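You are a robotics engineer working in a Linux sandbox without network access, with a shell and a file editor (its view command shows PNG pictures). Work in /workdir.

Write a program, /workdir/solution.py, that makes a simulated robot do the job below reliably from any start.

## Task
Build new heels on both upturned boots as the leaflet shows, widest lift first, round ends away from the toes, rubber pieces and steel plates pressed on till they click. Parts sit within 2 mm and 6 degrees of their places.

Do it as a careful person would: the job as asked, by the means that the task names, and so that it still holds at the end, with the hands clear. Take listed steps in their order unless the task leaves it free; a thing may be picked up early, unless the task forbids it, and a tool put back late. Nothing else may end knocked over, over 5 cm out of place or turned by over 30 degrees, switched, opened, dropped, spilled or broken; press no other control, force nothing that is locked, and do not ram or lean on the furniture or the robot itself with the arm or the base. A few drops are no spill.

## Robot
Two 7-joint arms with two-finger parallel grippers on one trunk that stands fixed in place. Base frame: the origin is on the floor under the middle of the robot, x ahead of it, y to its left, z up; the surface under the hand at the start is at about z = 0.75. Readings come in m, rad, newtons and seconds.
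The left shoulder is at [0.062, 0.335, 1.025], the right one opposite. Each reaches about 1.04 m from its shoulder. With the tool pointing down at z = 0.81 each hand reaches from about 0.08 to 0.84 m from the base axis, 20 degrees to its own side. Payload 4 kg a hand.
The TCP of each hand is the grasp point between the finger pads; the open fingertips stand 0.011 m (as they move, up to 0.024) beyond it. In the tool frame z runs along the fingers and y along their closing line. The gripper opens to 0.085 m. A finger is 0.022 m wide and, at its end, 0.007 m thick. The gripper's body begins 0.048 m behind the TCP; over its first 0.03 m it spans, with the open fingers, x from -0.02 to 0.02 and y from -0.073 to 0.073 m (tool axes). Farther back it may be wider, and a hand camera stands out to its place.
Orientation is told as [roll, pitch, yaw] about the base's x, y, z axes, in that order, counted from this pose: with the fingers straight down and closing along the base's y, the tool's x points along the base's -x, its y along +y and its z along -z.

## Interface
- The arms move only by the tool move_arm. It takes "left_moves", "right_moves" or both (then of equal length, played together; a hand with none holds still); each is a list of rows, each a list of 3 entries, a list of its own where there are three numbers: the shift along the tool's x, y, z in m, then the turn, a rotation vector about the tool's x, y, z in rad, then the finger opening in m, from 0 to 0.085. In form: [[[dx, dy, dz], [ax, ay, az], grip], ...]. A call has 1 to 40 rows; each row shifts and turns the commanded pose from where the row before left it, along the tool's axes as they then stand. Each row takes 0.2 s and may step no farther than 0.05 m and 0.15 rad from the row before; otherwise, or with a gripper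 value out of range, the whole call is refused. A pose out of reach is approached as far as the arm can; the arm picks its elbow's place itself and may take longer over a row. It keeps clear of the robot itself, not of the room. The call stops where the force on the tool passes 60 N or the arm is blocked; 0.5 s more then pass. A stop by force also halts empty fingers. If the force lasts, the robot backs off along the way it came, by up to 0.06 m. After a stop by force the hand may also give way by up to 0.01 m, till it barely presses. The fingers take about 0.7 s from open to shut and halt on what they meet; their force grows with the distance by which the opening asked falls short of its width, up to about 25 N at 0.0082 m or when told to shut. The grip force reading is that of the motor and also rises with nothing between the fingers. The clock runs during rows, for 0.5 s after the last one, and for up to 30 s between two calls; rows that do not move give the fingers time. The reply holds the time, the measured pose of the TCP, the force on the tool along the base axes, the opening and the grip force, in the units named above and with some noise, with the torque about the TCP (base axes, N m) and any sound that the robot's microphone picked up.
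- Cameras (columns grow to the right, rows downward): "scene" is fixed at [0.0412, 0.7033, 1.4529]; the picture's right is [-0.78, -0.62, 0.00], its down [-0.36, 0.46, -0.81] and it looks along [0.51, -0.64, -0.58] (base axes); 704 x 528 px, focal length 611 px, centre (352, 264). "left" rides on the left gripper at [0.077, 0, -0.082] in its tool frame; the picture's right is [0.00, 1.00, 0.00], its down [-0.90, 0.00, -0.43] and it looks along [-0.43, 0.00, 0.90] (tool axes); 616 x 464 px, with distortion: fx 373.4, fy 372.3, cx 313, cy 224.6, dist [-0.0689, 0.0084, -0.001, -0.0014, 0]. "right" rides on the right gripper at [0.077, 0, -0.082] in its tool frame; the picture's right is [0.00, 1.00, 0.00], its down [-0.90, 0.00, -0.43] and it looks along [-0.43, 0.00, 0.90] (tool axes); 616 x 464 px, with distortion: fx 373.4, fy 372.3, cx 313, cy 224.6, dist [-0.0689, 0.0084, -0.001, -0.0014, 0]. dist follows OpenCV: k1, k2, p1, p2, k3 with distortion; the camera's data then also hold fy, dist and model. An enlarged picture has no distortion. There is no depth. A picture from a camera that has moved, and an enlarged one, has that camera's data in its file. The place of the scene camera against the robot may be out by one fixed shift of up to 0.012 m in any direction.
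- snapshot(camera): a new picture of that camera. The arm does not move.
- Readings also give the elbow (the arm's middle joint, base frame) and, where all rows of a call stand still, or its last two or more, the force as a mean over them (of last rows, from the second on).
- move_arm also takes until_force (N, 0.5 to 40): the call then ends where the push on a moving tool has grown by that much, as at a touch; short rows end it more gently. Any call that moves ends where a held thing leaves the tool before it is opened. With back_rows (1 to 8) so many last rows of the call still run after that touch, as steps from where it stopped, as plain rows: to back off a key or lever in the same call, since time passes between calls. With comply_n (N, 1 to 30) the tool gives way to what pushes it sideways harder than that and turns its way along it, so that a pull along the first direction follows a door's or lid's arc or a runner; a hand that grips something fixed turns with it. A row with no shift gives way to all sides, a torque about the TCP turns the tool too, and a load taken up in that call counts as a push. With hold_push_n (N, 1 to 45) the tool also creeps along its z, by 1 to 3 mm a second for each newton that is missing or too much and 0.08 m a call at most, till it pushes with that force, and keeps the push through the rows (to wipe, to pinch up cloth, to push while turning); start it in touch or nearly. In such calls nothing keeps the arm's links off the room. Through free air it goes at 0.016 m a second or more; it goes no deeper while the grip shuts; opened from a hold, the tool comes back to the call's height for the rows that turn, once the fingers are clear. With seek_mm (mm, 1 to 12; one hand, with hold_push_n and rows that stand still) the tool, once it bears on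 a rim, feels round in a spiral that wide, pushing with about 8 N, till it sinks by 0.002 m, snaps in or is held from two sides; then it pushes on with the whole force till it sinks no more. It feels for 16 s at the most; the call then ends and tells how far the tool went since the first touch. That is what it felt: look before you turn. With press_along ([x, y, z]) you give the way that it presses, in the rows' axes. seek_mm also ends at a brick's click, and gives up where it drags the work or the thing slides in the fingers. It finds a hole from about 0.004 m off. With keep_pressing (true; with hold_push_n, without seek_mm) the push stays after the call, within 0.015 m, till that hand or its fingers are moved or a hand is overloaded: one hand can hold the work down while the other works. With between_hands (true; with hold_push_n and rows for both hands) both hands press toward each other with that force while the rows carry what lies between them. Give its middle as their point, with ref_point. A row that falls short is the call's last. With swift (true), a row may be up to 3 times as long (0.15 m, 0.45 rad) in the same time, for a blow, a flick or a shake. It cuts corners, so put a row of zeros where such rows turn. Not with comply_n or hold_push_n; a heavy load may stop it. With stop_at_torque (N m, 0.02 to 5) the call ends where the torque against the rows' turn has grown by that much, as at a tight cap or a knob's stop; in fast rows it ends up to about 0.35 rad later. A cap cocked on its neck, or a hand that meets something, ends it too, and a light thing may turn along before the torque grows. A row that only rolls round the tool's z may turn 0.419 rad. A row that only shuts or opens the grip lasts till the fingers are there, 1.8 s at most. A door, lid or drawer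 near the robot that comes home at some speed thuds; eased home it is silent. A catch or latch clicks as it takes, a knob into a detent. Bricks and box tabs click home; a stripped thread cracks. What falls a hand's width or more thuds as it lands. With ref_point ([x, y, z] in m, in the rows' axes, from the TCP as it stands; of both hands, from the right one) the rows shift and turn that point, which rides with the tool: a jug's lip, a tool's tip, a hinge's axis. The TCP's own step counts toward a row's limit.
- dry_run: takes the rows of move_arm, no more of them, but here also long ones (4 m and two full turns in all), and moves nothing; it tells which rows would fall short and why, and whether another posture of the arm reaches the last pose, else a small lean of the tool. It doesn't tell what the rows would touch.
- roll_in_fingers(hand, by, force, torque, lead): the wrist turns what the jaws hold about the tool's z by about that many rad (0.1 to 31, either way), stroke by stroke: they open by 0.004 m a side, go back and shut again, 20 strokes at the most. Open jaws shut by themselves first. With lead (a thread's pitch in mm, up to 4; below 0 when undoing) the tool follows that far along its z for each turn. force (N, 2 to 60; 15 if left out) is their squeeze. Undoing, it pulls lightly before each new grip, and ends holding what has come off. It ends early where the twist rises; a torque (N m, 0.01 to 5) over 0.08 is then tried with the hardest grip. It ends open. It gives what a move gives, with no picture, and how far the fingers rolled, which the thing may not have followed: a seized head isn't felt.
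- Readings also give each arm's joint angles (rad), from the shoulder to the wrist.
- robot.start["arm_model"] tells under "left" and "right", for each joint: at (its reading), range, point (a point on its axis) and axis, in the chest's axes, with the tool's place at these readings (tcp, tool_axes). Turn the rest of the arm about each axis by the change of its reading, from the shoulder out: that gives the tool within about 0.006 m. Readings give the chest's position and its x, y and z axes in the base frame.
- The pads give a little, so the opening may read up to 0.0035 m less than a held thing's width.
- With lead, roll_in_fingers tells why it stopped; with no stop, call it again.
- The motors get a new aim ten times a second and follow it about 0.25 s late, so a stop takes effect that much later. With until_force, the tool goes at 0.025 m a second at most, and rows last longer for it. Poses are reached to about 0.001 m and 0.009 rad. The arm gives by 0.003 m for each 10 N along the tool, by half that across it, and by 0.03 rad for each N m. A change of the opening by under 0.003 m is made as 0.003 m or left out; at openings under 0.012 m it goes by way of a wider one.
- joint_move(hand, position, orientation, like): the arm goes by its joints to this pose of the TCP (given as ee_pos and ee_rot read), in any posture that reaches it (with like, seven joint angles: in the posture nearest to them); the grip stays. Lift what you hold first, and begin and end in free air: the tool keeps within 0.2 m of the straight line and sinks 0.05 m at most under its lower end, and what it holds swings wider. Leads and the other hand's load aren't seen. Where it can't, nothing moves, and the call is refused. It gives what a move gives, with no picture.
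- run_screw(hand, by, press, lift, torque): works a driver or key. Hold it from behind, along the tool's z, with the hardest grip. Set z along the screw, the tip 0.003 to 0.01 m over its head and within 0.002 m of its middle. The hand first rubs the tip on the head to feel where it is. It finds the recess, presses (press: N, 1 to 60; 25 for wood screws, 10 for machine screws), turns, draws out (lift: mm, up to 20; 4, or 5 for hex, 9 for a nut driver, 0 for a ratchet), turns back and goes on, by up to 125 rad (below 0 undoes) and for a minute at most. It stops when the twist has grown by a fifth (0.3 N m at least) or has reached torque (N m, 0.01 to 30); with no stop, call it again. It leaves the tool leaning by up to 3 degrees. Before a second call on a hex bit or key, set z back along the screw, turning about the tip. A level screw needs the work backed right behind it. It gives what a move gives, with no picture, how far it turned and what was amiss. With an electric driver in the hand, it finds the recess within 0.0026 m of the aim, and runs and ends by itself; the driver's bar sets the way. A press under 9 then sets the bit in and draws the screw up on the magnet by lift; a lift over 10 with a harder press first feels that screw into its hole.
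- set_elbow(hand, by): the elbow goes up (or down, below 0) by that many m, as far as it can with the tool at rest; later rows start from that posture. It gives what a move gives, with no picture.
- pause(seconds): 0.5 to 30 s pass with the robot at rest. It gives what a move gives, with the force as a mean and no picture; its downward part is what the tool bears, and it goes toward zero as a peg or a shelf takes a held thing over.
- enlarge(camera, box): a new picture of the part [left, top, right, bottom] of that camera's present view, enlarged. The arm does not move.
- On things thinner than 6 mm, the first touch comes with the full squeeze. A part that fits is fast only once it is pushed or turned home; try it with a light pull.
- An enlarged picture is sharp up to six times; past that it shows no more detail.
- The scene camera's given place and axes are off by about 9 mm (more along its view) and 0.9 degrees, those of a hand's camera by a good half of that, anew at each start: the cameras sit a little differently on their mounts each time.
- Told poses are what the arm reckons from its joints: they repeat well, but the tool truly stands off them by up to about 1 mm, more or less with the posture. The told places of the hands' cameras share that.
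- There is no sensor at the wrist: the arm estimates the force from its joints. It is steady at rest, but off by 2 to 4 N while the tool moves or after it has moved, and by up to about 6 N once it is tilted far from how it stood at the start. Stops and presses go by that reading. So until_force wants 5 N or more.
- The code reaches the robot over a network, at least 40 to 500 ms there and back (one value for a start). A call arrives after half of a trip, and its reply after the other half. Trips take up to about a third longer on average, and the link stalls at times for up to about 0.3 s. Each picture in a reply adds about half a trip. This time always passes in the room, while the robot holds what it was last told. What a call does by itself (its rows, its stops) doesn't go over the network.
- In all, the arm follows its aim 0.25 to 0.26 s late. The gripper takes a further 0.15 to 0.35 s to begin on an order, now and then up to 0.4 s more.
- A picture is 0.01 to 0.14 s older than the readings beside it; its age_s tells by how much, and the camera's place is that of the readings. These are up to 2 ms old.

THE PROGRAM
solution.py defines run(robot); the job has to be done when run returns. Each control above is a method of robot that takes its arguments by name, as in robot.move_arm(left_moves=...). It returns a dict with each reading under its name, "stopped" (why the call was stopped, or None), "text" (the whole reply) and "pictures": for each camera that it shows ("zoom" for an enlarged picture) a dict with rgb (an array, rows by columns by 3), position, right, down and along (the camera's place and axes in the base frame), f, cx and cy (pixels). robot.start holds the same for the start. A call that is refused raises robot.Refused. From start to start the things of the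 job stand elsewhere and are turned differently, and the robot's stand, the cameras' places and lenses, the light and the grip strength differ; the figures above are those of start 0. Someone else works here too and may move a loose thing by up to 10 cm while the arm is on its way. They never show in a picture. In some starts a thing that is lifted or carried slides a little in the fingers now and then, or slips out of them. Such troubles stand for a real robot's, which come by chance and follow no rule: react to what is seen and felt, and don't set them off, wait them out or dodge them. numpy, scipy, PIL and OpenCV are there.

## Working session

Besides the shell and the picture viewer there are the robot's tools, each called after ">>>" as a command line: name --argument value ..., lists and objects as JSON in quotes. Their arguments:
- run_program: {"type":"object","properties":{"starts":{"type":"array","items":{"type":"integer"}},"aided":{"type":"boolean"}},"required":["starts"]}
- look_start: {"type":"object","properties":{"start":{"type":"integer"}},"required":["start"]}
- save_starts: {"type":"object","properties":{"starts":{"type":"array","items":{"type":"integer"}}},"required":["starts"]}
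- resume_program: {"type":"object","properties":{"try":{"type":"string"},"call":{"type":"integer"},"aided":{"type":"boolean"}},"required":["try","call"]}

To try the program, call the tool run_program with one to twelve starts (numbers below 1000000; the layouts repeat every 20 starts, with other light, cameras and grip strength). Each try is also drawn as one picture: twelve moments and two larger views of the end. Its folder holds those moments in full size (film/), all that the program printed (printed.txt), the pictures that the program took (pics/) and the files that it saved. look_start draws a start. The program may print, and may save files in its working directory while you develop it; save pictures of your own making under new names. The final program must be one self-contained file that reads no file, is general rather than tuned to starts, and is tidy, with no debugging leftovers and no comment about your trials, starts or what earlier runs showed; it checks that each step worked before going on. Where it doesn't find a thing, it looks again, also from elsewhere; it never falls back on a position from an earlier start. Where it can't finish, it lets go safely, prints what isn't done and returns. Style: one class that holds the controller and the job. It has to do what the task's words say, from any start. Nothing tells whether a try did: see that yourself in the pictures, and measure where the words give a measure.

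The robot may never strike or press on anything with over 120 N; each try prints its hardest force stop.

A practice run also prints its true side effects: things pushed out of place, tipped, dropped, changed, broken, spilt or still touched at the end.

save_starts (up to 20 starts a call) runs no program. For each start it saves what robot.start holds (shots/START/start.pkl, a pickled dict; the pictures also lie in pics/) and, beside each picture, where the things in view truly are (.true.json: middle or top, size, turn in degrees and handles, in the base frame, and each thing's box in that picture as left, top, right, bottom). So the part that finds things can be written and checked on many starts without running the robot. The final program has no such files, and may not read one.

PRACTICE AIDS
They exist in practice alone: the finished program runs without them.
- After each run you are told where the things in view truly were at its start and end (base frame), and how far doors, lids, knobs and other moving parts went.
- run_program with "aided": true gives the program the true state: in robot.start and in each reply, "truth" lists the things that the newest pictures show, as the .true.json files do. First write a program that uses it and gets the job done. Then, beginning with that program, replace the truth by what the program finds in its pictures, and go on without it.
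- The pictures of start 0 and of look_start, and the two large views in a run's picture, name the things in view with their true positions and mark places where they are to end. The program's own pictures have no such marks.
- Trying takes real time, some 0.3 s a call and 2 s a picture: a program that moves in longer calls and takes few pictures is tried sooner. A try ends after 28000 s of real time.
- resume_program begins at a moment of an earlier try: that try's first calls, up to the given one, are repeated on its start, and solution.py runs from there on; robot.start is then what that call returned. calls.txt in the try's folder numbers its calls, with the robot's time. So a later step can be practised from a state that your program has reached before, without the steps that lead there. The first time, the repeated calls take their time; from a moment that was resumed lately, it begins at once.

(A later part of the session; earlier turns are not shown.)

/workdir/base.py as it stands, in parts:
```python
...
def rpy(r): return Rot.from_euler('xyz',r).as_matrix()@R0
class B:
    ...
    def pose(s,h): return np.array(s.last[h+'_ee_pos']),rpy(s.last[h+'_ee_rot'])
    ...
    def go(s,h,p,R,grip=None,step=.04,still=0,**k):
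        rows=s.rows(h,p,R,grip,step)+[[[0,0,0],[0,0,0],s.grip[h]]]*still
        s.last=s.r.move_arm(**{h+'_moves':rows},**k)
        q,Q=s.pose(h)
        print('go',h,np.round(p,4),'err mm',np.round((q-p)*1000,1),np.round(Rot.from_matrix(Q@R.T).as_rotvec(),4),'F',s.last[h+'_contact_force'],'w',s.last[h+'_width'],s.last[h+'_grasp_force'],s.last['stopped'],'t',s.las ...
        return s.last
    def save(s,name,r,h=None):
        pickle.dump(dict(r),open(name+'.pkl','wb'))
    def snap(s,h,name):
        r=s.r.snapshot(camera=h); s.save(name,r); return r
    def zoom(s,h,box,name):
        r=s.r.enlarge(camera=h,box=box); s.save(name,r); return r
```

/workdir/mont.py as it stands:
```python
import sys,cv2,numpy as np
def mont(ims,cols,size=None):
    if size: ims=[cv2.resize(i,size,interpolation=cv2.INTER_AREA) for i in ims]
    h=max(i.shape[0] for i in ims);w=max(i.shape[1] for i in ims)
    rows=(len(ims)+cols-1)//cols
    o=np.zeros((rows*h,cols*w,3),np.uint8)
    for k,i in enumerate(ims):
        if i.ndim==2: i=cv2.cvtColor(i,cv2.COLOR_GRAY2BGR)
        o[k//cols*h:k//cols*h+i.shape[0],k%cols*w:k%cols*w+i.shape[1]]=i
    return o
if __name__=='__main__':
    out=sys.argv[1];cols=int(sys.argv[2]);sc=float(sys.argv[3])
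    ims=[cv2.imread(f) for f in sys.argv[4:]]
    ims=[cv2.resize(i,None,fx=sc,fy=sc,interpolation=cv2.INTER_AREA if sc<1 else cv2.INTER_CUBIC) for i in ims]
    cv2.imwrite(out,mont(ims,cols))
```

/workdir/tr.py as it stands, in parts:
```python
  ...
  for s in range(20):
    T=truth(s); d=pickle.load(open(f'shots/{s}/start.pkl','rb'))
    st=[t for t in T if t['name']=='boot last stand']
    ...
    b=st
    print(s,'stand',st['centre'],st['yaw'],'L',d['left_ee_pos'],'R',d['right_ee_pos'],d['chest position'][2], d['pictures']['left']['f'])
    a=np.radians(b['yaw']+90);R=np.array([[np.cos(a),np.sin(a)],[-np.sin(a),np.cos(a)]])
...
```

```bash
cd /workdir; head -c 3500 runs/005_start0/printed.txt; cat > ld.py <<'E'
import pickle,cv2,numpy as np
def ld(run,name):
    r=pickle.load(open(f'runs/{run}/{name}.pkl','rb'))
    return list(r['pictures'].values())[0]
def bgr(p): return cv2.cvtColor(np.asarray(p['rgb']),cv2.COLOR_RGB2BGR)
E
python3 -c "
from ld import *
from mont import mont
R='005_start0'
cv2.imwrite('v/a.jpg',mont([bgr(ld(R,n)) for n in ['cal%d'%i for i in range(10)]+['p0','p0z']],4,(462,348)))
cv2.imwrite('v/b.jpg',mont([bgr(ld(R,n)) for n in ['wide0','med0','nar0','rub0','rub1','pla0','heelz0','heelz1','heelz3']],3))
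"
```

```text
go left [0.3482 0.25   0.9639] err mm [-0.5 -0.3  0.1] [0.    0.002 0.   ] F [0.9, 0.2, 1.0] w 0.0852 0.1 None t 2.1 []
    [0.257, 0.084, -0.009, 2.061, 0.0, 0.998, 2.876] ['stopped', 'text', 'taken', 'truth', 'pictures']
go left [0.4285 0.25   0.9093] err mm [0.3 0.1 0. ] [-0.0037  0.001   0.0036] F [-1.6, 0.0, 3.0] w 0.0852 0.0 None t 4.2 []
    [0.11, 0.6, -0.073, 1.574, -0.033, 1.361, 2.974] ['stopped', 'text', 'taken', 'truth', 'pictures']
go left [0.3117 0.25   0.9499] err mm [-0.6  0.2  0.6] [ 0.0059 -0.006  -0.0038] F [0.7, -0.1, -0.2] w 0.0852 0.0 None t 6.6 []
    [0.138, -0.106, -0.236, 2.321, 0.082, 0.737, 2.716] ['stopped', 'text', 'taken', 'truth', 'pictures']
go left [0.395  0.2048 0.925 ] err mm [ 0.5 -0.2 -0.8] [-0.002   0.002  -0.0016] F [-0.1, -0.1, 1.0] w 0.0852 0.2 None t 8.9 []
    [0.337, 0.499, -0.237, 1.705, 0.271, 1.293, 2.491] ['stopped', 'text', 'taken', 'truth', 'pictures']
go left [0.3807 0.2301 1.0287] err mm [0.1 0.2 0.3] [-0.0021 -0.0007  0.0064] F [-1.1, -1.8, 0.2] w 0.0852 0.0 None t 11.8 []
    [0.051, 0.176, -0.113, 1.744, -0.15, 1.339, 2.215] ['stopped', 'text', 'taken', 'truth', 'pictures']
go left [0.4    0.2817 0.9683] err mm [ 0.1  0.8 -0.4] [ 0.004   0.0064 -0.0059] F [-0.1, -0.5, 1.5] w 0.0852 0.0 None t 14.5 []
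    [-0.188, 0.232, 0.054, 1.967, -0.476, 1.108, 2.07] ['stopped', 'text', 'taken', 'truth', 'pictures']
go left [0.3789 0.2736 0.9683] err mm [-0.5 -0.8 -0.1] [-0.0057 -0.0026  0.0012] F [0.9, 0.4, -0.4] w 0.0852 0.0 None t 17.2 []
    [-0.124, -0.026, 0.052, 2.274, -0.564, 0.737, 1.408] ['stopped', 'text', 'taken', 'truth', 'pictures']
go left [0.3908 0.25   0.951 ] err mm [ 0.5 -0.2 -0. ] [-0.    -0.002 -0.002] F [-0.2, 0.8, 1.1] w 0.0852 0.0 None t 20.5 []
    [0.037, 0.03, -0.284, 2.227, 0.178, 0.606, -0.449] ['stopped', 'text', 'taken', 'truth', 'pictures']
go left [0.417  0.2696 0.9493] err mm [0.1 1.  0.4] [-0.0002  0.0028  0.0084] F [0.2, -1.5, 1.4] w 0.0852 0.1 None t 23.4 []
    [0.096, 0.22, -0.169, 1.957, 0.157, 0.932, -1.216] ['stopped', 'text', 'taken', 'truth', 'pictures']
go left [0.4004 0.2846 0.9278] err mm [-0.  -0.9 -0.8] [ 0.007  -0.0031 -0.0038] F [1.4, -1.9, 1.4] w 0.0852 0.0 None t 25.8 []
    [0.101, 0.236, -0.042, 2.014, 0.021, 0.89, -1.71] ['stopped', 'text', 'taken', 'truth', 'pictures']
go left [0.546  0.243  0.8415] err mm [-0.7 -0.7  0.4] [-0.006   0.0011 -0.0048] F [0.2, -0.8, 0.0] w 0.0852 0.1 None t 28.1 []
go left [0.3937 0.2503 0.9708] err mm [-0.4 -0.6 -0.3] [ 0.0027 -0.0051  0.0059] F [1.9, 1.6, -0.1] w 0.0852 0.0 None t 32.6 []
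go left [0.4018 0.2758 0.9692] err mm [1.1 0.2 0.5] [-0.0008  0.0028 -0.0052] F [0.3, -1.2, 0.5] w 0.0852 0.1 None t 36.5 []
go left [0.3482 0.25   0.9639] err mm [-0.3 -0.3  0.3] [-0.002  0.002 -0.002] F [1.1, -1.2, 1.5] w 0.0852 0.1 None t 40.0 []
go left [0.3815 0.2    0.8383] err mm [-0.3  0.4 -0.7] [0.0018 0.001  0.0012] F [-0.7, -0.2, 1.9] w 0.0852 0.1 None t 41.8 []
go left [0.352  0.2    0.8465] err mm [-0.  0. -0.] [-0.001 -0.002  0.004] F [0.9, -0.1, 1.7] w 0.0852 0.0 None t 43.9 []
go left [0.3825 0.295  0.8383] err mm [-0.2  0.   0.7] [-0.0018  0.004  -0.0002] F [-2.7, -2.9, 1.5] w 0.0852 0.0 None t 45.9 []
go left [0.353  0.295  0.8465] err mm [ 0.1 -0.1 -0. ] [ 0.004 -0.    -0.002] F [1.9, 0.9, 1.0] w 0.0852 0.1 None t 48.0 []
go left [0.4835 0.2    0.8383] err mm [ 0.  -0.4  0.1] [ 0.0036 -0.002  -0.0037] F [-0.9, -0.1, 2.1] w 0.0852 0.1 None t 50.3 []
go left [0.454  0.2    0.8465] err mm [0.4 0.  0.4] [-0
```

View /workdir/v/a.jpg

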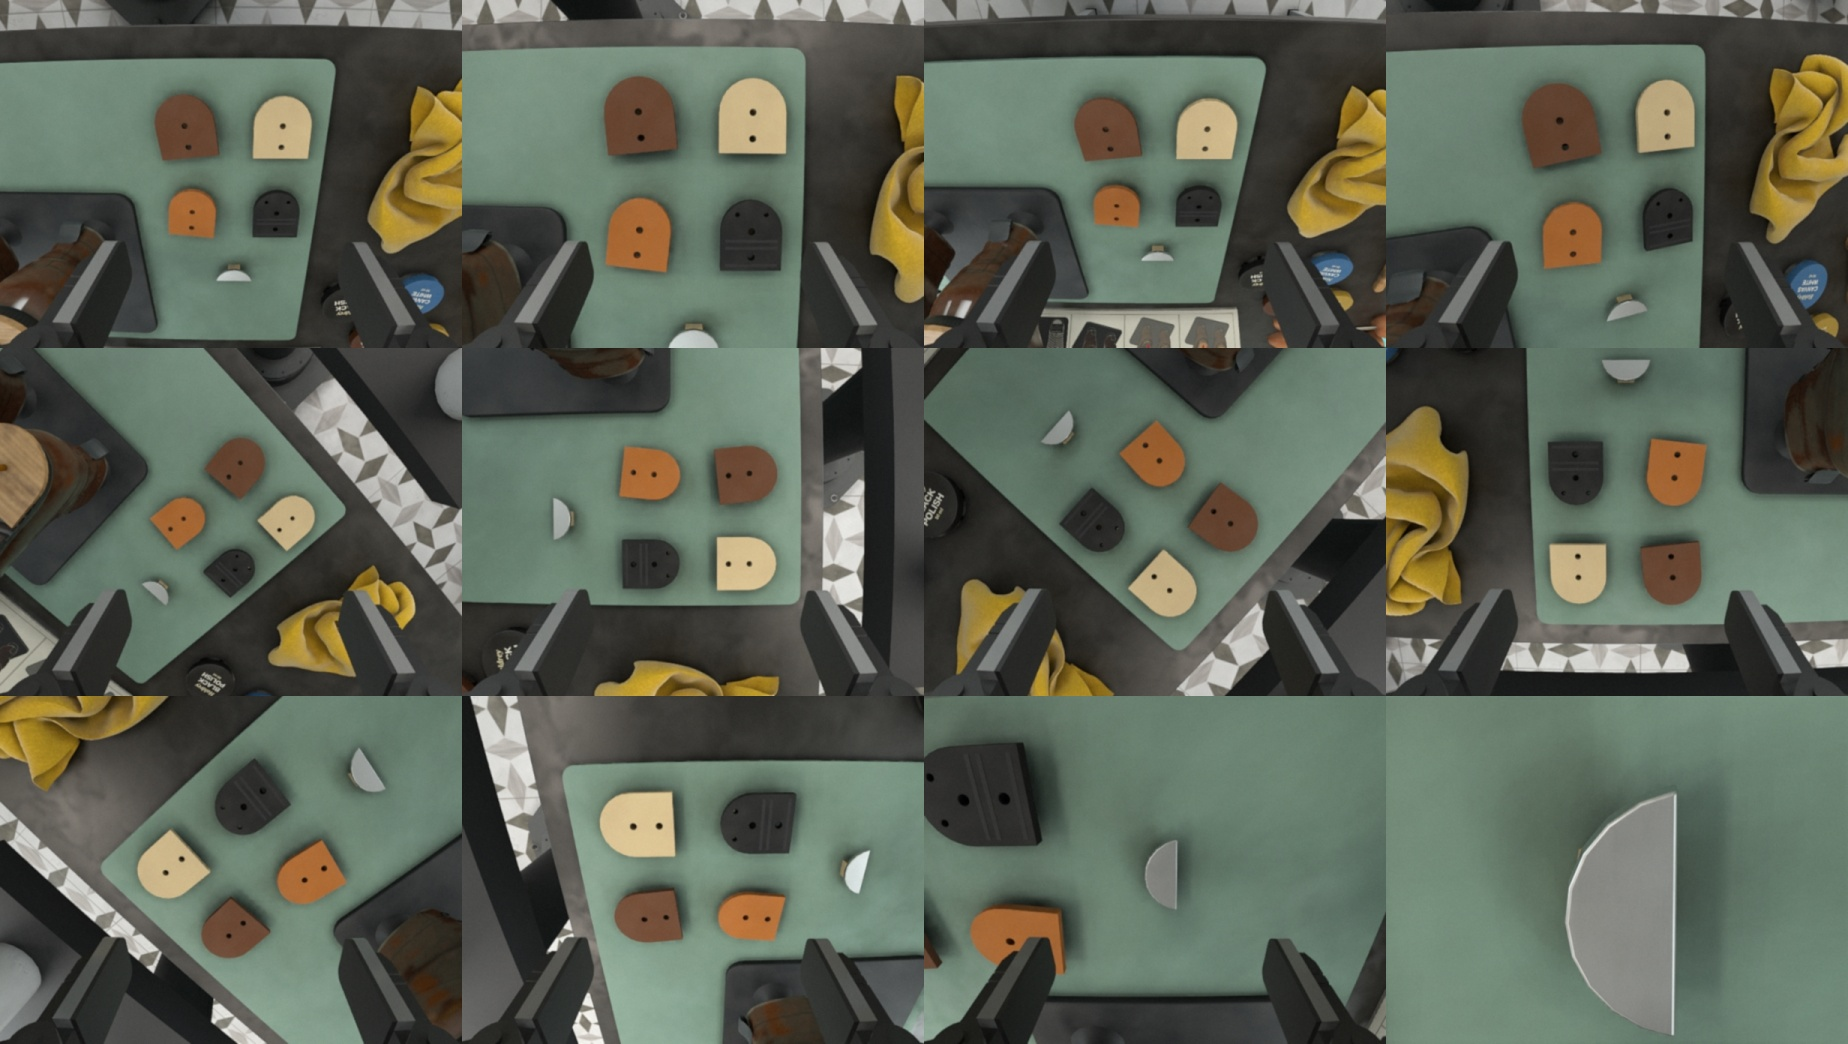

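View /workdir/v/b.jpg

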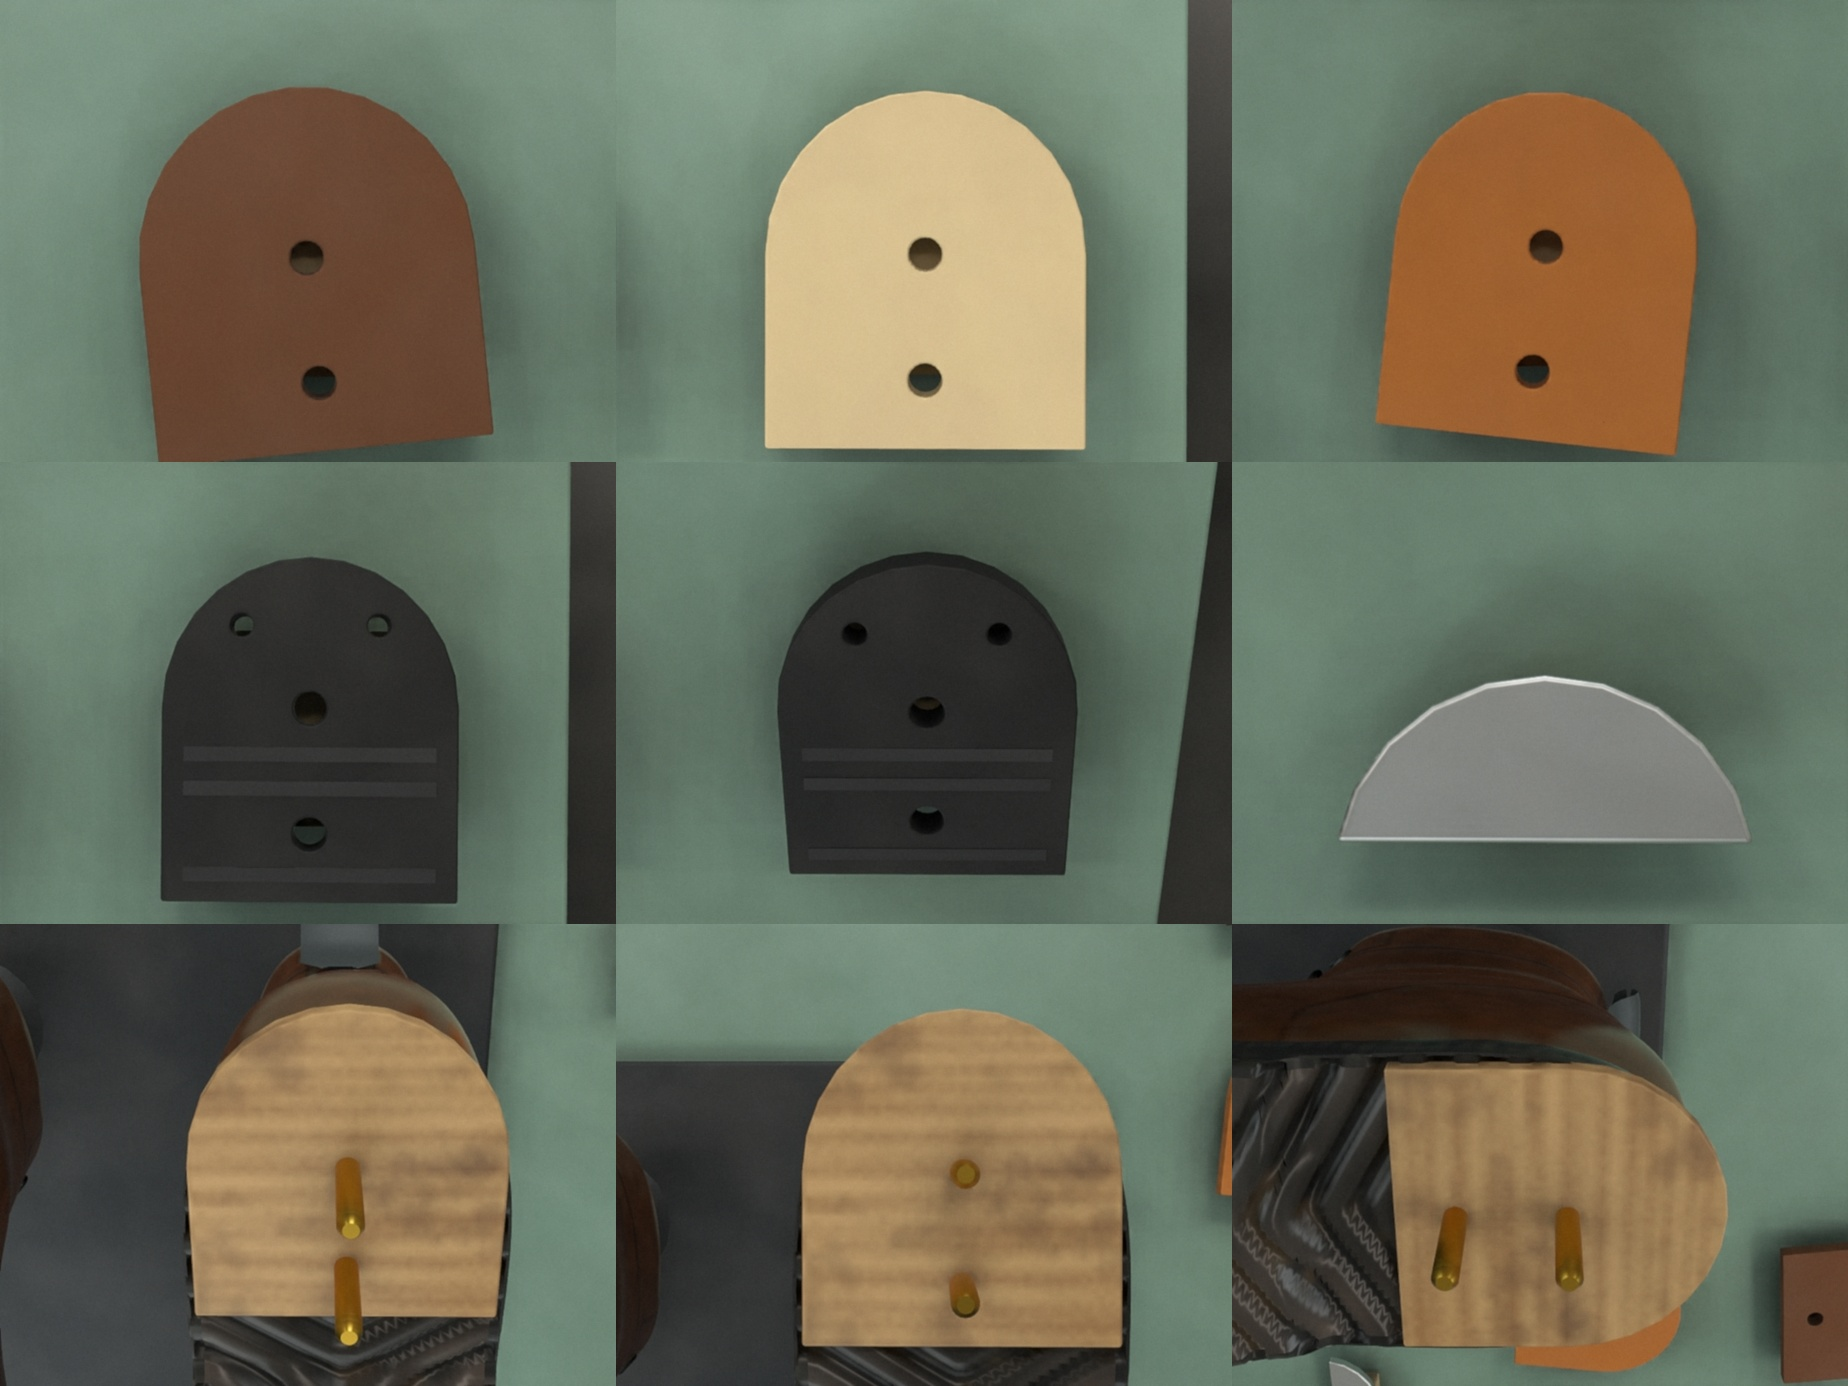

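```bash
cd /workdir; cat > m0.py <<'E'
from ld import *
import glob
from scipy.optimize import least_squares
from scipy.spatial.transform import Rotation as Rot
from base import rpy
R='005_start0'
def cam(p): return np.array([p['right'],p['down'],p['along']],float).T,np.array(p['position'],float)
def proj(p,P,c=np.zeros(9)):
    Rc,t=cam(p); t=t+Rc@c[3:6]; Rc=Rc@Rot.from_rotvec(c[:3]).as_matrix()
    q=(P-t)@Rc; x=q[:,0]/q[:,2]; y=q[:,1]/q[:,2]
    if 'dist' in p:
        k1,k2,p1,p2,k3=p['dist']; r=x*x+y*y; g=1+k1*r+k2*r*r
        x,y=x*g+2*p1*x*y+p2*(r+2*x*x),y*g+p1*(r+2*y*y)+2*p2*x*y
    s=1+(c[6] if len(c)>6 else 0)
    return np.c_[p['cx']+p['f']*x*s,p['cy']+p.get('fy',p['f'])*y*s]
def pts(x):
    o=[]
    for a in x.reshape(-1,4):
        for d in (0,.022): o.append([a[0]+d*np.cos(a[3]),a[1]+d*np.sin(a[3]),a[2]])
    return np.array(o)
x0=np.array([[.346,.2,.775,.105],[.346,.295,.775,0],[.446,.2,.775,-.105]]).ravel()
obs=[]
def blob(p,u,rad):
    g=p['rgb'][...,0].astype(float); W=int(rad*3.5)+6
    x,y=int(u[0]),int(u[1])
    if x<W or y<W or x>g.shape[1]-W or y>g.shape[0]-W: return
    b=cv2.GaussianBlur(g,(0,0),rad*.7)-cv2.GaussianBlur(g,(0,0),rad*1.6)
    w=int(rad*2.2); s=b[y-w:y+w+1,x-w:x+w+1]; j,i=np.unravel_index(s.argmin(),s.shape); x+=i-w;y+=j-w
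    w=int(rad*1.6)+2; s=g[y-w:y+w+1,x-w:x+w+1]; bg=np.median(np.r_[s[0],s[-1],s[:,0],s[:,-1]])
    m=np.clip((1-s/bg-.08)/.3,0,1); yy,xx=np.mgrid[-w:w+1,-w:w+1]
    return np.array([x+(m*xx).sum()/m.sum(),y+(m*yy).sum()/m.sum()])
names=['cal%d'%i for i in range(10)]+['wide0','wide1','med0','med1','nar0','nar1']
for n in names:
    p=ld(R,n); P=pts(x0); U=proj(p,P)
    for k in range(6):
        rad=.003*p['f']/np.linalg.norm(P[k]-p['position'])
        if 'cal' not in n and k//2!=['wid','med','nar'].index(n[:3]): continue
        u=blob(p,U[k],rad)
        if u is not None: obs.append((n,p,k,u,rad))
for nc in (6,7):
  for sel in ('cal',''):
    O=[o for o in obs if sel in o[0]]
    def res(x): 
        P=pts(x[nc:]); return np.concatenate([(proj(p,P[k:k+1],x[:nc])[0]-u)/rad*3 for n,p,k,u,rad in O])
    s=least_squares(res,np.r_[np.zeros(nc),x0],loss='soft_l1',f_scale=.3,x_scale=.001)
    print(nc,sel,np.round(s.x[:nc]*1000,2),np.round(s.x[nc:].reshape(-1,4),4).tolist(),np.median(abs(s.fun)))
    if nc==6 and sel=='':
        np.save('c0.npy',s.x)
        r=s.fun.reshape(-1,2)
        for n in names: print(n,np.round([r[i] for i,o in enumerate(O) if o[0]==n],2).tolist())
for s in range(0,20,2):
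    d=pickle.load(open(f'shots/{s}/start.pkl','rb'))
    o=[]
    for h in ('left','right'):
        Rc,t=cam(d['pictures'][h]); Q=rpy(d[h+'_ee_rot'])
        o+=[np.round(Q.T@(t-d[h+'_ee_pos'])*1000,1),np.round(Q.T@Rc[:,2],4)]
    print(*o)
E
python3 m0.py
```

```text
6 cal [  1.62 -10.94  -4.25   1.57  -6.82   6.37] [[0.3457, 0.1992, 0.7746, 0.1087], [0.3457, 0.2946, 0.7745, -0.0002], [0.4456, 0.2001, 0.7746, -0.1033]] 0.0769362869830542
6  [ 1.88 -8.54 -1.36  0.86 -6.75  6.5 ] [[0.3456, 0.1994, 0.7745, 0.105], [0.3458, 0.2947, 0.7745, -0.0023], [0.4454, 0.2, 0.7746, -0.1057]] 0.08911257982475698
cal0 [[-0.0, 0.14], [-0.01, 0.06], [-0.05, 0.09], [-0.02, 0.25], [-0.02, -0.05], [-0.08, -0.02]]
cal1 [[0.21, -0.05], [0.26, 0.08], [0.24, -0.07], [0.29, -0.05], [0.25, -0.13], [0.33, 0.02]]
cal2 [[0.04, -0.31], [0.12, -0.04], [0.13, -0.21], [0.21, -0.11], [0.03, -0.31], [-0.1, 15.91]]
cal3 [[-0.12, 0.2], [0.08, 0.19], [0.05, 0.01], [0.11, 0.15], [0.13, 0.12], [0.16, 0.14]]
cal4 [[-0.08, 0.15], [-0.27, 0.08], [-0.14, 0.12], [-0.12, 0.03], [-0.14, 0.16], [-0.17, 0.03]]
cal5 [[0.01, -0.04], [-0.04, -0.05], [0.12, -0.09], [0.13, -0.14], [0.02, -0.04], [-0.11, -0.02]]
cal6 [[-0.0, -0.02], [0.04, -0.01], [0.16, -0.01], [0.18, -0.03], [0.17, -0.02], [0.06, -0.05]]
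cal7 [[-0.02, -0.16], [6.75, 15.53], [0.06, -0.04], [0.02, -0.04], [0.14, 0.01], [0.1, 0.06]]
cal8 [[0.04, 0.01], [-4.64, 16.51], [0.05, -0.28], [0.05, -0.18], [-0.08, -0.18], [-0.1, -0.17]]
cal9 [[-0.18, -0.11], [-0.08, -0.19], [-0.21, -0.02], [-0.16, -0.0], [-0.26, -0.08], [-0.27, -0.14]]
wide0 [[0.02, 0.11], [0.07, 0.02]]
wide1 [[-0.17, -0.07], [-0.13, -0.0]]
med0 [[-0.18, 0.06], [-0.17, 0.06]]
med1 [[-0.05, -0.05], [-0.06, 0.01]]
nar0 [[-0.18, -0.09], [-0.12, -0.06]]
nar1 [[-0.05, 0.08], [-0.06, 0.14]]
7 cal [  1.62 -10.95  -4.29   1.57  -6.82   6.33   0.23] [[0.3457, 0.1992, 0.7746, 0.1087], [0.3457, 0.2946, 0.7745, -0.0002], [0.4456, 0.2001, 0.7746, -0.1033]] 0.07665455194856846
7  [ 1.92 -8.52 -1.36  0.85 -6.74  6.67 -0.71] [[0.3456, 0.1994, 0.7745, 0.105], [0.3458, 0.2947, 0.7745, -0.0023], [0.4454, 0.2, 0.7746, -0.1057]] 0.0895142717770252
[ 76.7  -0.1 -81.5] [-4.294e-01 -7.000e-04  9.031e-01] [ 77.7   0.  -81.3] [-4.295e-01 -4.000e-04  9.030e-01]
[ 76.8   0.1 -81.8] [-4.304e-01  6.000e-04  9.026e-01] [ 77.8  -0.8 -81.5] [-0.4307  0.0013  0.9025]
[ 76.5   0.1 -81.4] [-4.290e-01  8.000e-04  9.034e-01] [ 77.7   0.7 -81.2] [-4.296e-01 -3.000e-04  9.031e-01]
[ 76.7   0.  -81.6] [-0.4305 -0.001   0.9026] [ 77.7   0.2 -81. ] [-0.4305 -0.0018  0.9027]
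[ 77.1  -0.4 -81.6] [-0.4298  0.0022  0.9029] [ 75.5   1.3 -79.2] [-4.289e-01  6.000e-04  9.034e-01]
[ 76.8  -0.1 -81.5] [-4.302e-01  2.000e-04  9.027e-01] [ 76.    0.3 -81.4] [-4.298e-01  8.000e-04  9.029e-01]
[ 77.   -0.  -81.4] [-4.311e-01 -3.000e-04  9.023e-01] [ 76.    0.2 -81.7] [-4.309e-01  5.000e-04  9.024e-01]
[ 76.6  -0.1 -80.7] [-4.305e-01  8.000e-04  9.025e-01] [ 77.4  -0.4 -81.3] [-4.291e-01  3.000e-04  9.033e-01]
[ 76.6  -0.3 -81.8] [-4.297e-01 -8.000e-04  9.030e-01] [ 77.9   0.2 -81.4] [-4.299e-01  6.000e-04  9.029e-01]
[ 77.   -0.  -81.5] [-0.43    0.0014  0.9029] [ 77.5   0.3 -81.3] [-0.4295  0.0014  0.9031]
```

```bash
cd /workdir; cat > m1.py <<'E'
exec(open('m0.py').read().split('obs=[]')[0])
from scipy.ndimage import map_coordinates
c=np.load('c0.npy')[:6]
def contour(p,z,o,n=720,rmin=.004,rmax=.05,start=None):
    img=cv2.GaussianBlur(p['rgb'].astype(np.float32),(0,0),1)
    out=[]
    rs=np.arange(rmin,rmax,.00004)
    for a in np.linspace(0,2*np.pi,n,endpoint=False):
        P=np.c_[o[0]+rs*np.cos(a),o[1]+rs*np.sin(a),np.full(len(rs),z)]
        U=proj(p,P,c); v=np.stack([map_coordinates(img[...,k],U.T[::-1],order=1,mode='nearest') for k in range(3)],1)
        g=np.linalg.norm(v[6:]-v[:-6],axis=1); i=g.argmax(); lo,hi=max(0,i-8),i+9; w=np.clip(g[lo:hi]-g[i]*.5,0,None)
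        r=(rs[3:-3][lo:hi]*w).sum()/w.sum(); out.append([o[0]+r*np.cos(a),o[1]+r*np.sin(a)])
    return np.array(out)
def circ(P):
    s=least_squares(lambda x:np.linalg.norm(P-x[:2],axis=1)-x[2],np.r_[P.mean(0),.01],loss='soft_l1',f_scale=1e-4); return s.x
import sys
for n,z,o,yaw in [('wide0',.7745,(.3456,.1994),.105),('med0',.7745,(.3458,.2947),-.002),('nar0',.7745,(.4454,.2),-.1057),('rub0',.7765,(.446,.2947),0),('heelz1',.9225,(.469,.07),0),('heelz0',.9225,(.469,.07),0),('pla0',.7725,(.546,.247),0),('p0z',.7725,(.546,.247),0)]:
    p=ld(R,n); C=contour(p,z,o,rmin=.027 if 'heel' in n else .0245 if n[0]!='p' else .005,rmax=.05 if n[0]!='p' else .028)
    Q=np.array([[np.cos(yaw),np.sin(yaw)],[-np.sin(yaw),np.cos(yaw)]]); L=(C-o)@Q.T*1000
    if n[0]!='p':
        k=circ(L[L[:,0]<-2]); fr=L[(abs(L[:,1])<20)&(abs(L[:,1])>5)&(L[:,0]>0)]
        print(n,'circle',k.round(2),'front',np.median(fr[:,0]).round(2),'sides',[np.median(L[(L[:,0]>3)&(L[:,0]<28)&(s*L[:,1]>0),1]).round(2) for s in(1,-1)])
        A=L[L[:,0]<-1]-k[:2]
    else:
        f=np.median(L[(abs(L[:,1])<15)&(L[:,0]>0),0]); k=circ(L[L[:,0]<f-1]); A=L[L[:,0]<f-1]-k[:2]
        print(n,'circle',k.round(2),'front',f,'ext',L.min(0),L.max(0))
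    a=np.arctan2(A[:,1],-A[:,0]); r=np.linalg.norm(A,axis=1)-k[2]
    steps=np.arange(6,25,.05); am=[abs((np.clip(r,-.3,.3)*np.exp(2j*np.pi*np.degrees(a)/s)).mean()) for s in steps]; s=steps[np.argmax(am)]
    print('    seg deg',s.round(2),max(am).round(3),np.angle((r*np.exp(2j*np.pi*np.degrees(a)/s)).mean()).round(2))
    if n in('med0','rub0'):
        hs=[(0,0,3),(22,0,3)]+([(-14.5,12,2.2),(-14.5,-12,2.2)] if n=='rub0' else [])
        if n=='rub0': p=ld(R,'rub1')
        for x,y,r in hs:
            C=contour(p,z,(o[0]+x/1000,o[1]+y/1000),n=60,rmin=r*.0006,rmax=r*.0014); print('   hole',circ((C-o)*1000).round(2))
E
python3 m1.py
```

```text
wide0 circle [-0.48  0.04 29.14] front 33.95 sides [np.float64(29.42), np.float64(-29.39)]
    seg deg 12.9 0.035 0.05
med0 circle [-0.67  0.21 27.68] front 33.92 sides [np.float64(28.13), np.float64(-27.72)]
    seg deg 12.95 0.034 0.04
   hole [-0.06  0.2   2.93]
   hole [21.96  0.15  2.98]
nar0 circle [-0.54  0.19 26.16] front 34.06 sides [np.float64(26.57), np.float64(-26.22)]
    seg deg 13.0 0.03 0.09
rub0 circle [-0.8   0.08 25.83] front 33.52 sides [np.float64(44.65), np.float64(-25.95)]
    seg deg 12.95 0.025 1.94
   hole [-0.56 -0.14  3.01]
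   hole [21.45 -0.17  2.97]
   hole [-14.92  11.87   2.02]
   hole [-14.98 -12.05   2.04]
heelz1 circle [-2.69  5.92 31.95] front 30.51 sides [np.float64(37.64), np.float64(-24.44)]
    seg deg 12.75 0.025 0.02
heelz0 circle [-4.37  6.06 31.53] front 30.35 sides [np.float64(37.73), np.float64(-24.35)]
    seg deg 15.3 0.02 0.12
pla0 circle [14.28 -0.18 23.46] front 8.957552990338735 ext [ -9.29913672 -22.77024829] [ 8.9856874  22.31447128]
    seg deg 15.7 0.046 0.02
p0z circle [14.84 -0.03 23.47] front 9.510919474726599 ext [ -8.71040147 -22.72110364] [ 9.53349787 22.54543973]
    seg deg 15.75 0.043 -0.04
```

```bash
cd /workdir; cat > m2.py <<'E'
exec(open('m1.py').read().split('import sys')[0])
for n,z,o,yaw,Rr in [('wide0',.7745,(.3456,.1994),.105,29.5),('med0',.7745,(.34574,.2949),-.002,28),('nar0',.7745,(.4454,.2002),-.1057,26.5),('rub0',.7765,(.4455,.2947),0,26),('heelz1',.9225,(.4655,.0766),0,31)]:
    p=ld(R,n); C=contour(p,z,o,rmin=Rr*.001-.002,rmax=Rr*.001+.003,n=840)
    Q=np.array([[np.cos(yaw),np.sin(yaw)],[-np.sin(yaw),np.cos(yaw)]]); L=(C-o)@Q.T*1000
    a=np.degrees(np.arctan2(L[:,1],-L[:,0])); r=np.linalg.norm(L,axis=1)
    print(n,' '.join('%.2f'%(np.median(r[abs(abs(a)-k)<1])-Rr) for k in np.arange(0,97,90/28)))
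n='pla0';p=ld(R,n);o=(.546+.0143,.247-.00018);
for n,o in(('pla0',(.546+.0143,.247-.0002)),('p0z',(.546+.01484,.247))):
    p=ld(R,n);C=contour(p,.7725,o,rmin=.021,rmax=.026,n=840);L=(C-o)*1000
    a=np.degrees(np.arctan2(L[:,1],-L[:,0])); r=np.linalg.norm(L,axis=1)
    print(n,' '.join('%.2f'%(np.median(r[abs(abs(a)-k)<1])) for k in np.arange(0,80,15.7/4)))
E
python3 m2.py
```

```text
wide0 0.27 0.15 0.12 0.16 0.25 0.13 0.07 0.11 0.20 0.04 0.00 0.02 0.08 -0.06 -0.11 -0.08 -0.02 -0.14 -0.20 -0.18 -0.08 -0.23 -0.27 -0.23 -0.14 -0.25 -0.29 -0.24 -0.13 -0.06 0.10
med0 0.41 0.32 0.26 0.34 0.39 0.28 0.23 0.26 0.35 0.19 0.12 0.17 0.23 0.09 0.03 0.06 0.09 -0.03 -0.09 -0.05 0.01 -0.14 -0.18 -0.16 -0.06 -0.21 -0.25 -0.19 -0.10 -0.03 0.10
nar0 0.31 0.20 0.16 0.21 0.29 0.15 0.11 0.16 0.21 0.09 0.02 0.05 0.11 -0.01 -0.06 -0.04 0.01 -0.09 -0.16 -0.14 -0.07 -0.18 -0.24 -0.21 -0.14 -0.22 -0.29 -0.24 -0.13 -0.06 0.06
rub0 0.25 0.15 0.12 0.17 0.23 0.12 0.08 0.10 0.16 0.05 -0.01 0.03 0.07 -0.03 -0.09 -0.07 -0.04 -0.14 -0.19 -0.15 -0.10 -0.21 -0.26 -0.22 -0.14 -0.23 -0.27 -0.23 -0.12 -0.06 0.06
heelz1 0.35 0.23 0.18 0.23 0.33 0.19 0.12 0.14 0.23 0.09 0.03 0.07 0.13 -0.02 -0.05 -0.02 0.03 -0.11 -0.16 -0.14 -0.05 -0.21 -0.27 -0.22 -0.11 -0.24 -0.29 -0.22 -0.10 -0.08 0.06
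pla0 23.59 23.45 23.40 23.46 23.60 23.46 23.41 23.48 23.62 23.53 23.47 23.53 23.65 23.52 23.43 23.48 23.56 23.36 23.29 23.24 21.54
p0z 23.54 23.41 23.38 23.44 23.60 23.46 23.42 23.47 23.63 23.52 23.46 23.49 23.62 23.49 23.41 23.47 23.56 23.39 23.32 23.25 23.84
```

```bash
cd /workdir; cat base.py > solution.py; cat >> solution.py <<'E'
def run(robot):
    b=B(robot); h='left'
    def mv(rows,**k):
        b.last=robot.move_arm(left_moves=rows,**k); return b.last
    def show(t): print(t,b.last['left_ee_pos'],b.last['left_ee_rot'],b.last['left_joint angles'],b.last['left_contact_force'],b.last['left_width'],b.last['left_grasp_force'],b.last['stopped'])
    b.go(h,[.45,.25,.9],rpy([0,0,0]))
    for i in range(24): mv([[[0,.0002,0],[0,0,0],.085]]); show('y')
    for i in range(10): mv([[[0,-.0002,0],[0,0,0],.085]]); show('-y')
    for i in range(12): mv([[[0,0,.0002],[0,0,0],.085]]); show('z')
    for i in range(12): mv([[[0,0,0],[0,0,-.002],.085]]); show('rz')
    for w in (.085,.056,.019,0):
        b.go(h,[.33,.08,.9],rpy([0,0,0]),grip=w)
        b.go(h,[.33,.08,.79],rpy([0,0,0]),grip=w,still=2)
        b.snap(h,'fing%d'%(w*1000))
        r=mv([[[0,0,.002],[0,0,0],w]]*15,until_force=6); show('touch')
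        print(r['text'][:200], [k for k in r if 'left' not in k and 'right' not in k])
        mv([[[0,0,0],[0,0,0],w]]*3); show('still')
        mv([[[0,0,.001],[0,0,0],w]]); show('+1')
        mv([[[0,0,.001],[0,0,0],w]]); show('+1')
        mv([[[0,0,.001],[0,0,0],w]]); show('+1')
        for i in range(6): mv([[[0,0,-.001],[0,0,0],w]]); show('-1')
    b.go(h,[.33,.08,.9],rpy([0,0,0]),grip=.04)
    b.go(h,[.40,.25,.9],rpy([0,0,0]))
    R=rpy([0,0,np.pi/2])
    b.go(h,[.546,.247,.9],R)
    b.go(h,[.546,.247,.82],R)
    b.snap(h,'pl0')
    b.go(h,[.546,.247,.769+.0244],R,step=.01)
    b.snap(h,'pl1')
    b.zoom('scene',[240,300,360,390],'pl1s')
    mv([[[0,0,0],[0,0,0],0.0]]); b.grip[h]=0.; show('grip')
    b.snap(h,'pl2')
    b.go(h,[.546,.247,.9],R,step=.02)
    b.snap(h,'pl3')
    b.go(h,[.40,.25,1.1],R)
    R=Rot.from_euler('y',-1.2).as_matrix()@R
    b.go(h,[.40,.25,1.1],R)
    b.snap(h,'pl4')
    b.snap('scene','pl4s')
    b.go(h,[.40,.25,1.1],rpy([0,0,np.pi/2]))
    R=Rot.from_euler('x',-1.57).as_matrix()@rpy([0,0,np.pi/2])
    b.go(h,[.45,.05,1.1],R)
    p,Q=b.pose(h); pt=p+Q[:,2]*.025
    Rr=Rot.from_euler('z',1.57).as_matrix()@rpy([0,-.9,0])
    CAMP=np.array([.077,0,-.082]); CAMA=np.array([-.4294,0,.9031])
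    b.go('right',pt-Rr@(CAMP+CAMA*.23),Rr)
    b.snap('right','und'); b.zoom('right',[253,180,373,270],'undz')
E
```

```text
(no output)
```

>>> run_program --starts '[0]' --aided true

```text
start 0: the program ran to its end; ended at 155 s after 136 calls; force stops 0; side effects: hl plate0 is still touched; picture: runs/006_start0/film.png
truly, at the start (base frame, m): wide heel lift middle [0.348, 0.2, 0.772], turned -84.0 degrees; medium heel lift middle [0.349, 0.295, 0.772], turned -90.0 degrees; narrow heel lift middle [0.45, 0.2, 0.772], turned -96.0 degrees; wide heel lift middle [0.348, -0.17, 0.772], turned -96.0 degrees; medium heel lift middle [0.349, -0.265, 0.772], turned -90.0 degrees; narrow heel lift middle [0.449, -0.17, 0.772], turned -84.0 degrees; rubber top piece middle [0.45, 0.295, 0.773], turned -90.0 degrees; steel heel plate middle [0.546, 0.247, 0.768], turned -90.0 degrees; rubber top piece middle [0.45, -0.265, 0.773], turned -90.0 degrees; steel heel plate middle [0.546, -0.217, 0.768], turned -90.0 degrees; boot last stand middle [0.562, 0.015, 0.853], turned -90.0 degrees; heeling board middle [0.495, 0.015, 0.759], turned -90.0 degrees
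truly, at the end (base frame, m): wide heel lift middle [0.348, 0.2, 0.772], turned -84.0 degrees; medium heel lift middle [0.349, 0.295, 0.772], turned -90.0 degrees; narrow heel lift middle [0.45, 0.2, 0.772], turned -96.0 degrees; narrow heel lift middle [0.449, -0.17, 0.772], turned -84.0 degrees; rubber top piece middle [0.45, 0.295, 0.773], turned -90.0 degrees; steel heel plate middle [0.452, 0.026, 1.098], turned -97.0 degrees; boot last stand middle [0.562, 0.015, 0.853], turned -90.0 degrees; heeling board middle [0.495, 0.015, 0.759], turned -90.0 degrees
001, 0.0, -0.005] [0.632, 0.593, -0.15, 2.105, 0.188, 0.454, 2.22] [-0.4, 0.5, 7.0] 0.0 15.0 None
+1 [0.3306, 0.0795, 0.7828] [-0.001, 0.0, -0.005] [0.632, 0.595, -0.15, 2.105, 0.188, 0.454, 2.218] [-0.8, 0.9, 9.4] 0.0 15.3 None
-1 [0.3306, 0.0794, 0.7828] [-0.001, 0.0, -0.005] [0.632, 0.595, -0.15, 2.105, 0.188, 0.454, 2.218] [-0.5, 0.5, 7.0] 0.0 15.4 None
-1 [0.3306, 0.0794, 0.7828] [-0.001, 0.0, -0.005] [0.632, 0.593, -0.15, 2.105, 0.19, 0.454, 2.218] [-0.1, 0.1, 4.9] 0.0 15.1 None
-1 [0.3306, 0.0795, 0.7829] [-0.001, 0.0, -0.005] [0.632, 0.593, -0.152, 2.105, 0.19, 0.454, 2.218] [0.2, -0.3, 2.2] 0.0 18.2 None
-1 [0.3309, 0.0793, 0.784] [-0.001, 0.0, -0.005] [0.63, 0.592, -0.152, 2.103, 0.188, 0.457, 2.218] [1.1, 0.0, 0.8] 0.0 19.2 None
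-1 [0.3307, 0.0793, 0.785] [-0.001, 0.0, -0.005] [0.63, 0.588, -0.154, 2.103, 0.188, 0.461, 2.22] [0.1, 0.1, 0.0] 0.0 18.3 None
-1 [0.3306, 0.0794, 0.786] [-0.001, 0.0, -0.005] [0.628, 0.586, -0.155, 2.101, 0.188, 0.464, 2.22] [0.0, 0.6, -0.2] 0.0 18.0 None
go left [0.33 0.08 0.9 ] err mm [0.  0.2 0.2] [ 0.002 -0.001  0.002] F [-2.0, -0.1, 0.7] w 0.04 0.0 None t 122.3 []
go left [0.4  0.25 0.9 ] err mm [-0.8  0.6 -0.5] [-0.     0.002  0.002] F [-1.0, -2.2, 0.4] w 0.04 0.1 None t 124.1 []
go left [0.546 0.247 0.9  ] err mm [ 0.4 -0.9  0.2] [ 0.001  -0.004   0.0032] F [-1.1, -1.9, 0.9] w 0.04 0.1 None t 127.7 []
go left [0.546 0.247 0.82 ] err mm [-0.5 -0.4  0.3] [ 0.002  -0.003   0.0012] F [1.2, 0.6, 0.5] w 0.04 0.0 None t 129.2 []
go left [0.546  0.247  0.7934] err mm [0.3 0.1 0.1] [-0.003   0.003  -0.0088] F [-1.2, 0.2, 1.8] w 0.04 0.0 None t 130.8 []
grip [0.5463, 0.247, 0.7934] [0.003, 0.003, 1.562] [0.297, 0.742, 0.209, 1.676, -0.213, 0.75, 1.595] [-1.3, 0.4, 2.0] 0.0184 24.7 None
go left [0.546 0.247 0.9  ] err mm [-0.7  0.5  0.4] [-0.004   0.002   0.0012] F [-0.2, -1.0, -0.5] w 0.0184 25.0 None t 135.6 []
go left [0.4  0.25 1.1 ] err mm [-0.5 -1.3 -0.3] [0.005  0.     0.0012] F [0.7, -0.2, -0.6] w 0.0184 24.8 None t 138.2 []
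go left [0.4  0.25 1.1 ] err mm [ 0.7 -1.   0.3] [ 0.0021  0.097  -0.0017] F [1.0, 1.5, -3.1] w 0.0184 24.5 None t 141.3 []
go left [0.4  0.25 1.1 ] err mm [ 0.  -0.4 -0.1] [-0.001  -0.      0.0002] F [0.6, 0.0, 1.2] w 0.0184 24.6 None t 145.1 []
go left [0.45 0.05 1.1 ] err mm [1.4 1.1 0.6] [-0.0008  0.0002  0.0062] F [-3.7, 1.0, -0.5] w 0.0184 24.5 None t 148.6 []
go right [ 0.4515 -0.0859  1.1617] err mm [-0.1 -0.1  0.7] [-0.005  0.     0.001] F [-2.5, 0.7, 0.8] w 0.0852 0.0 None t 153.8 []
```

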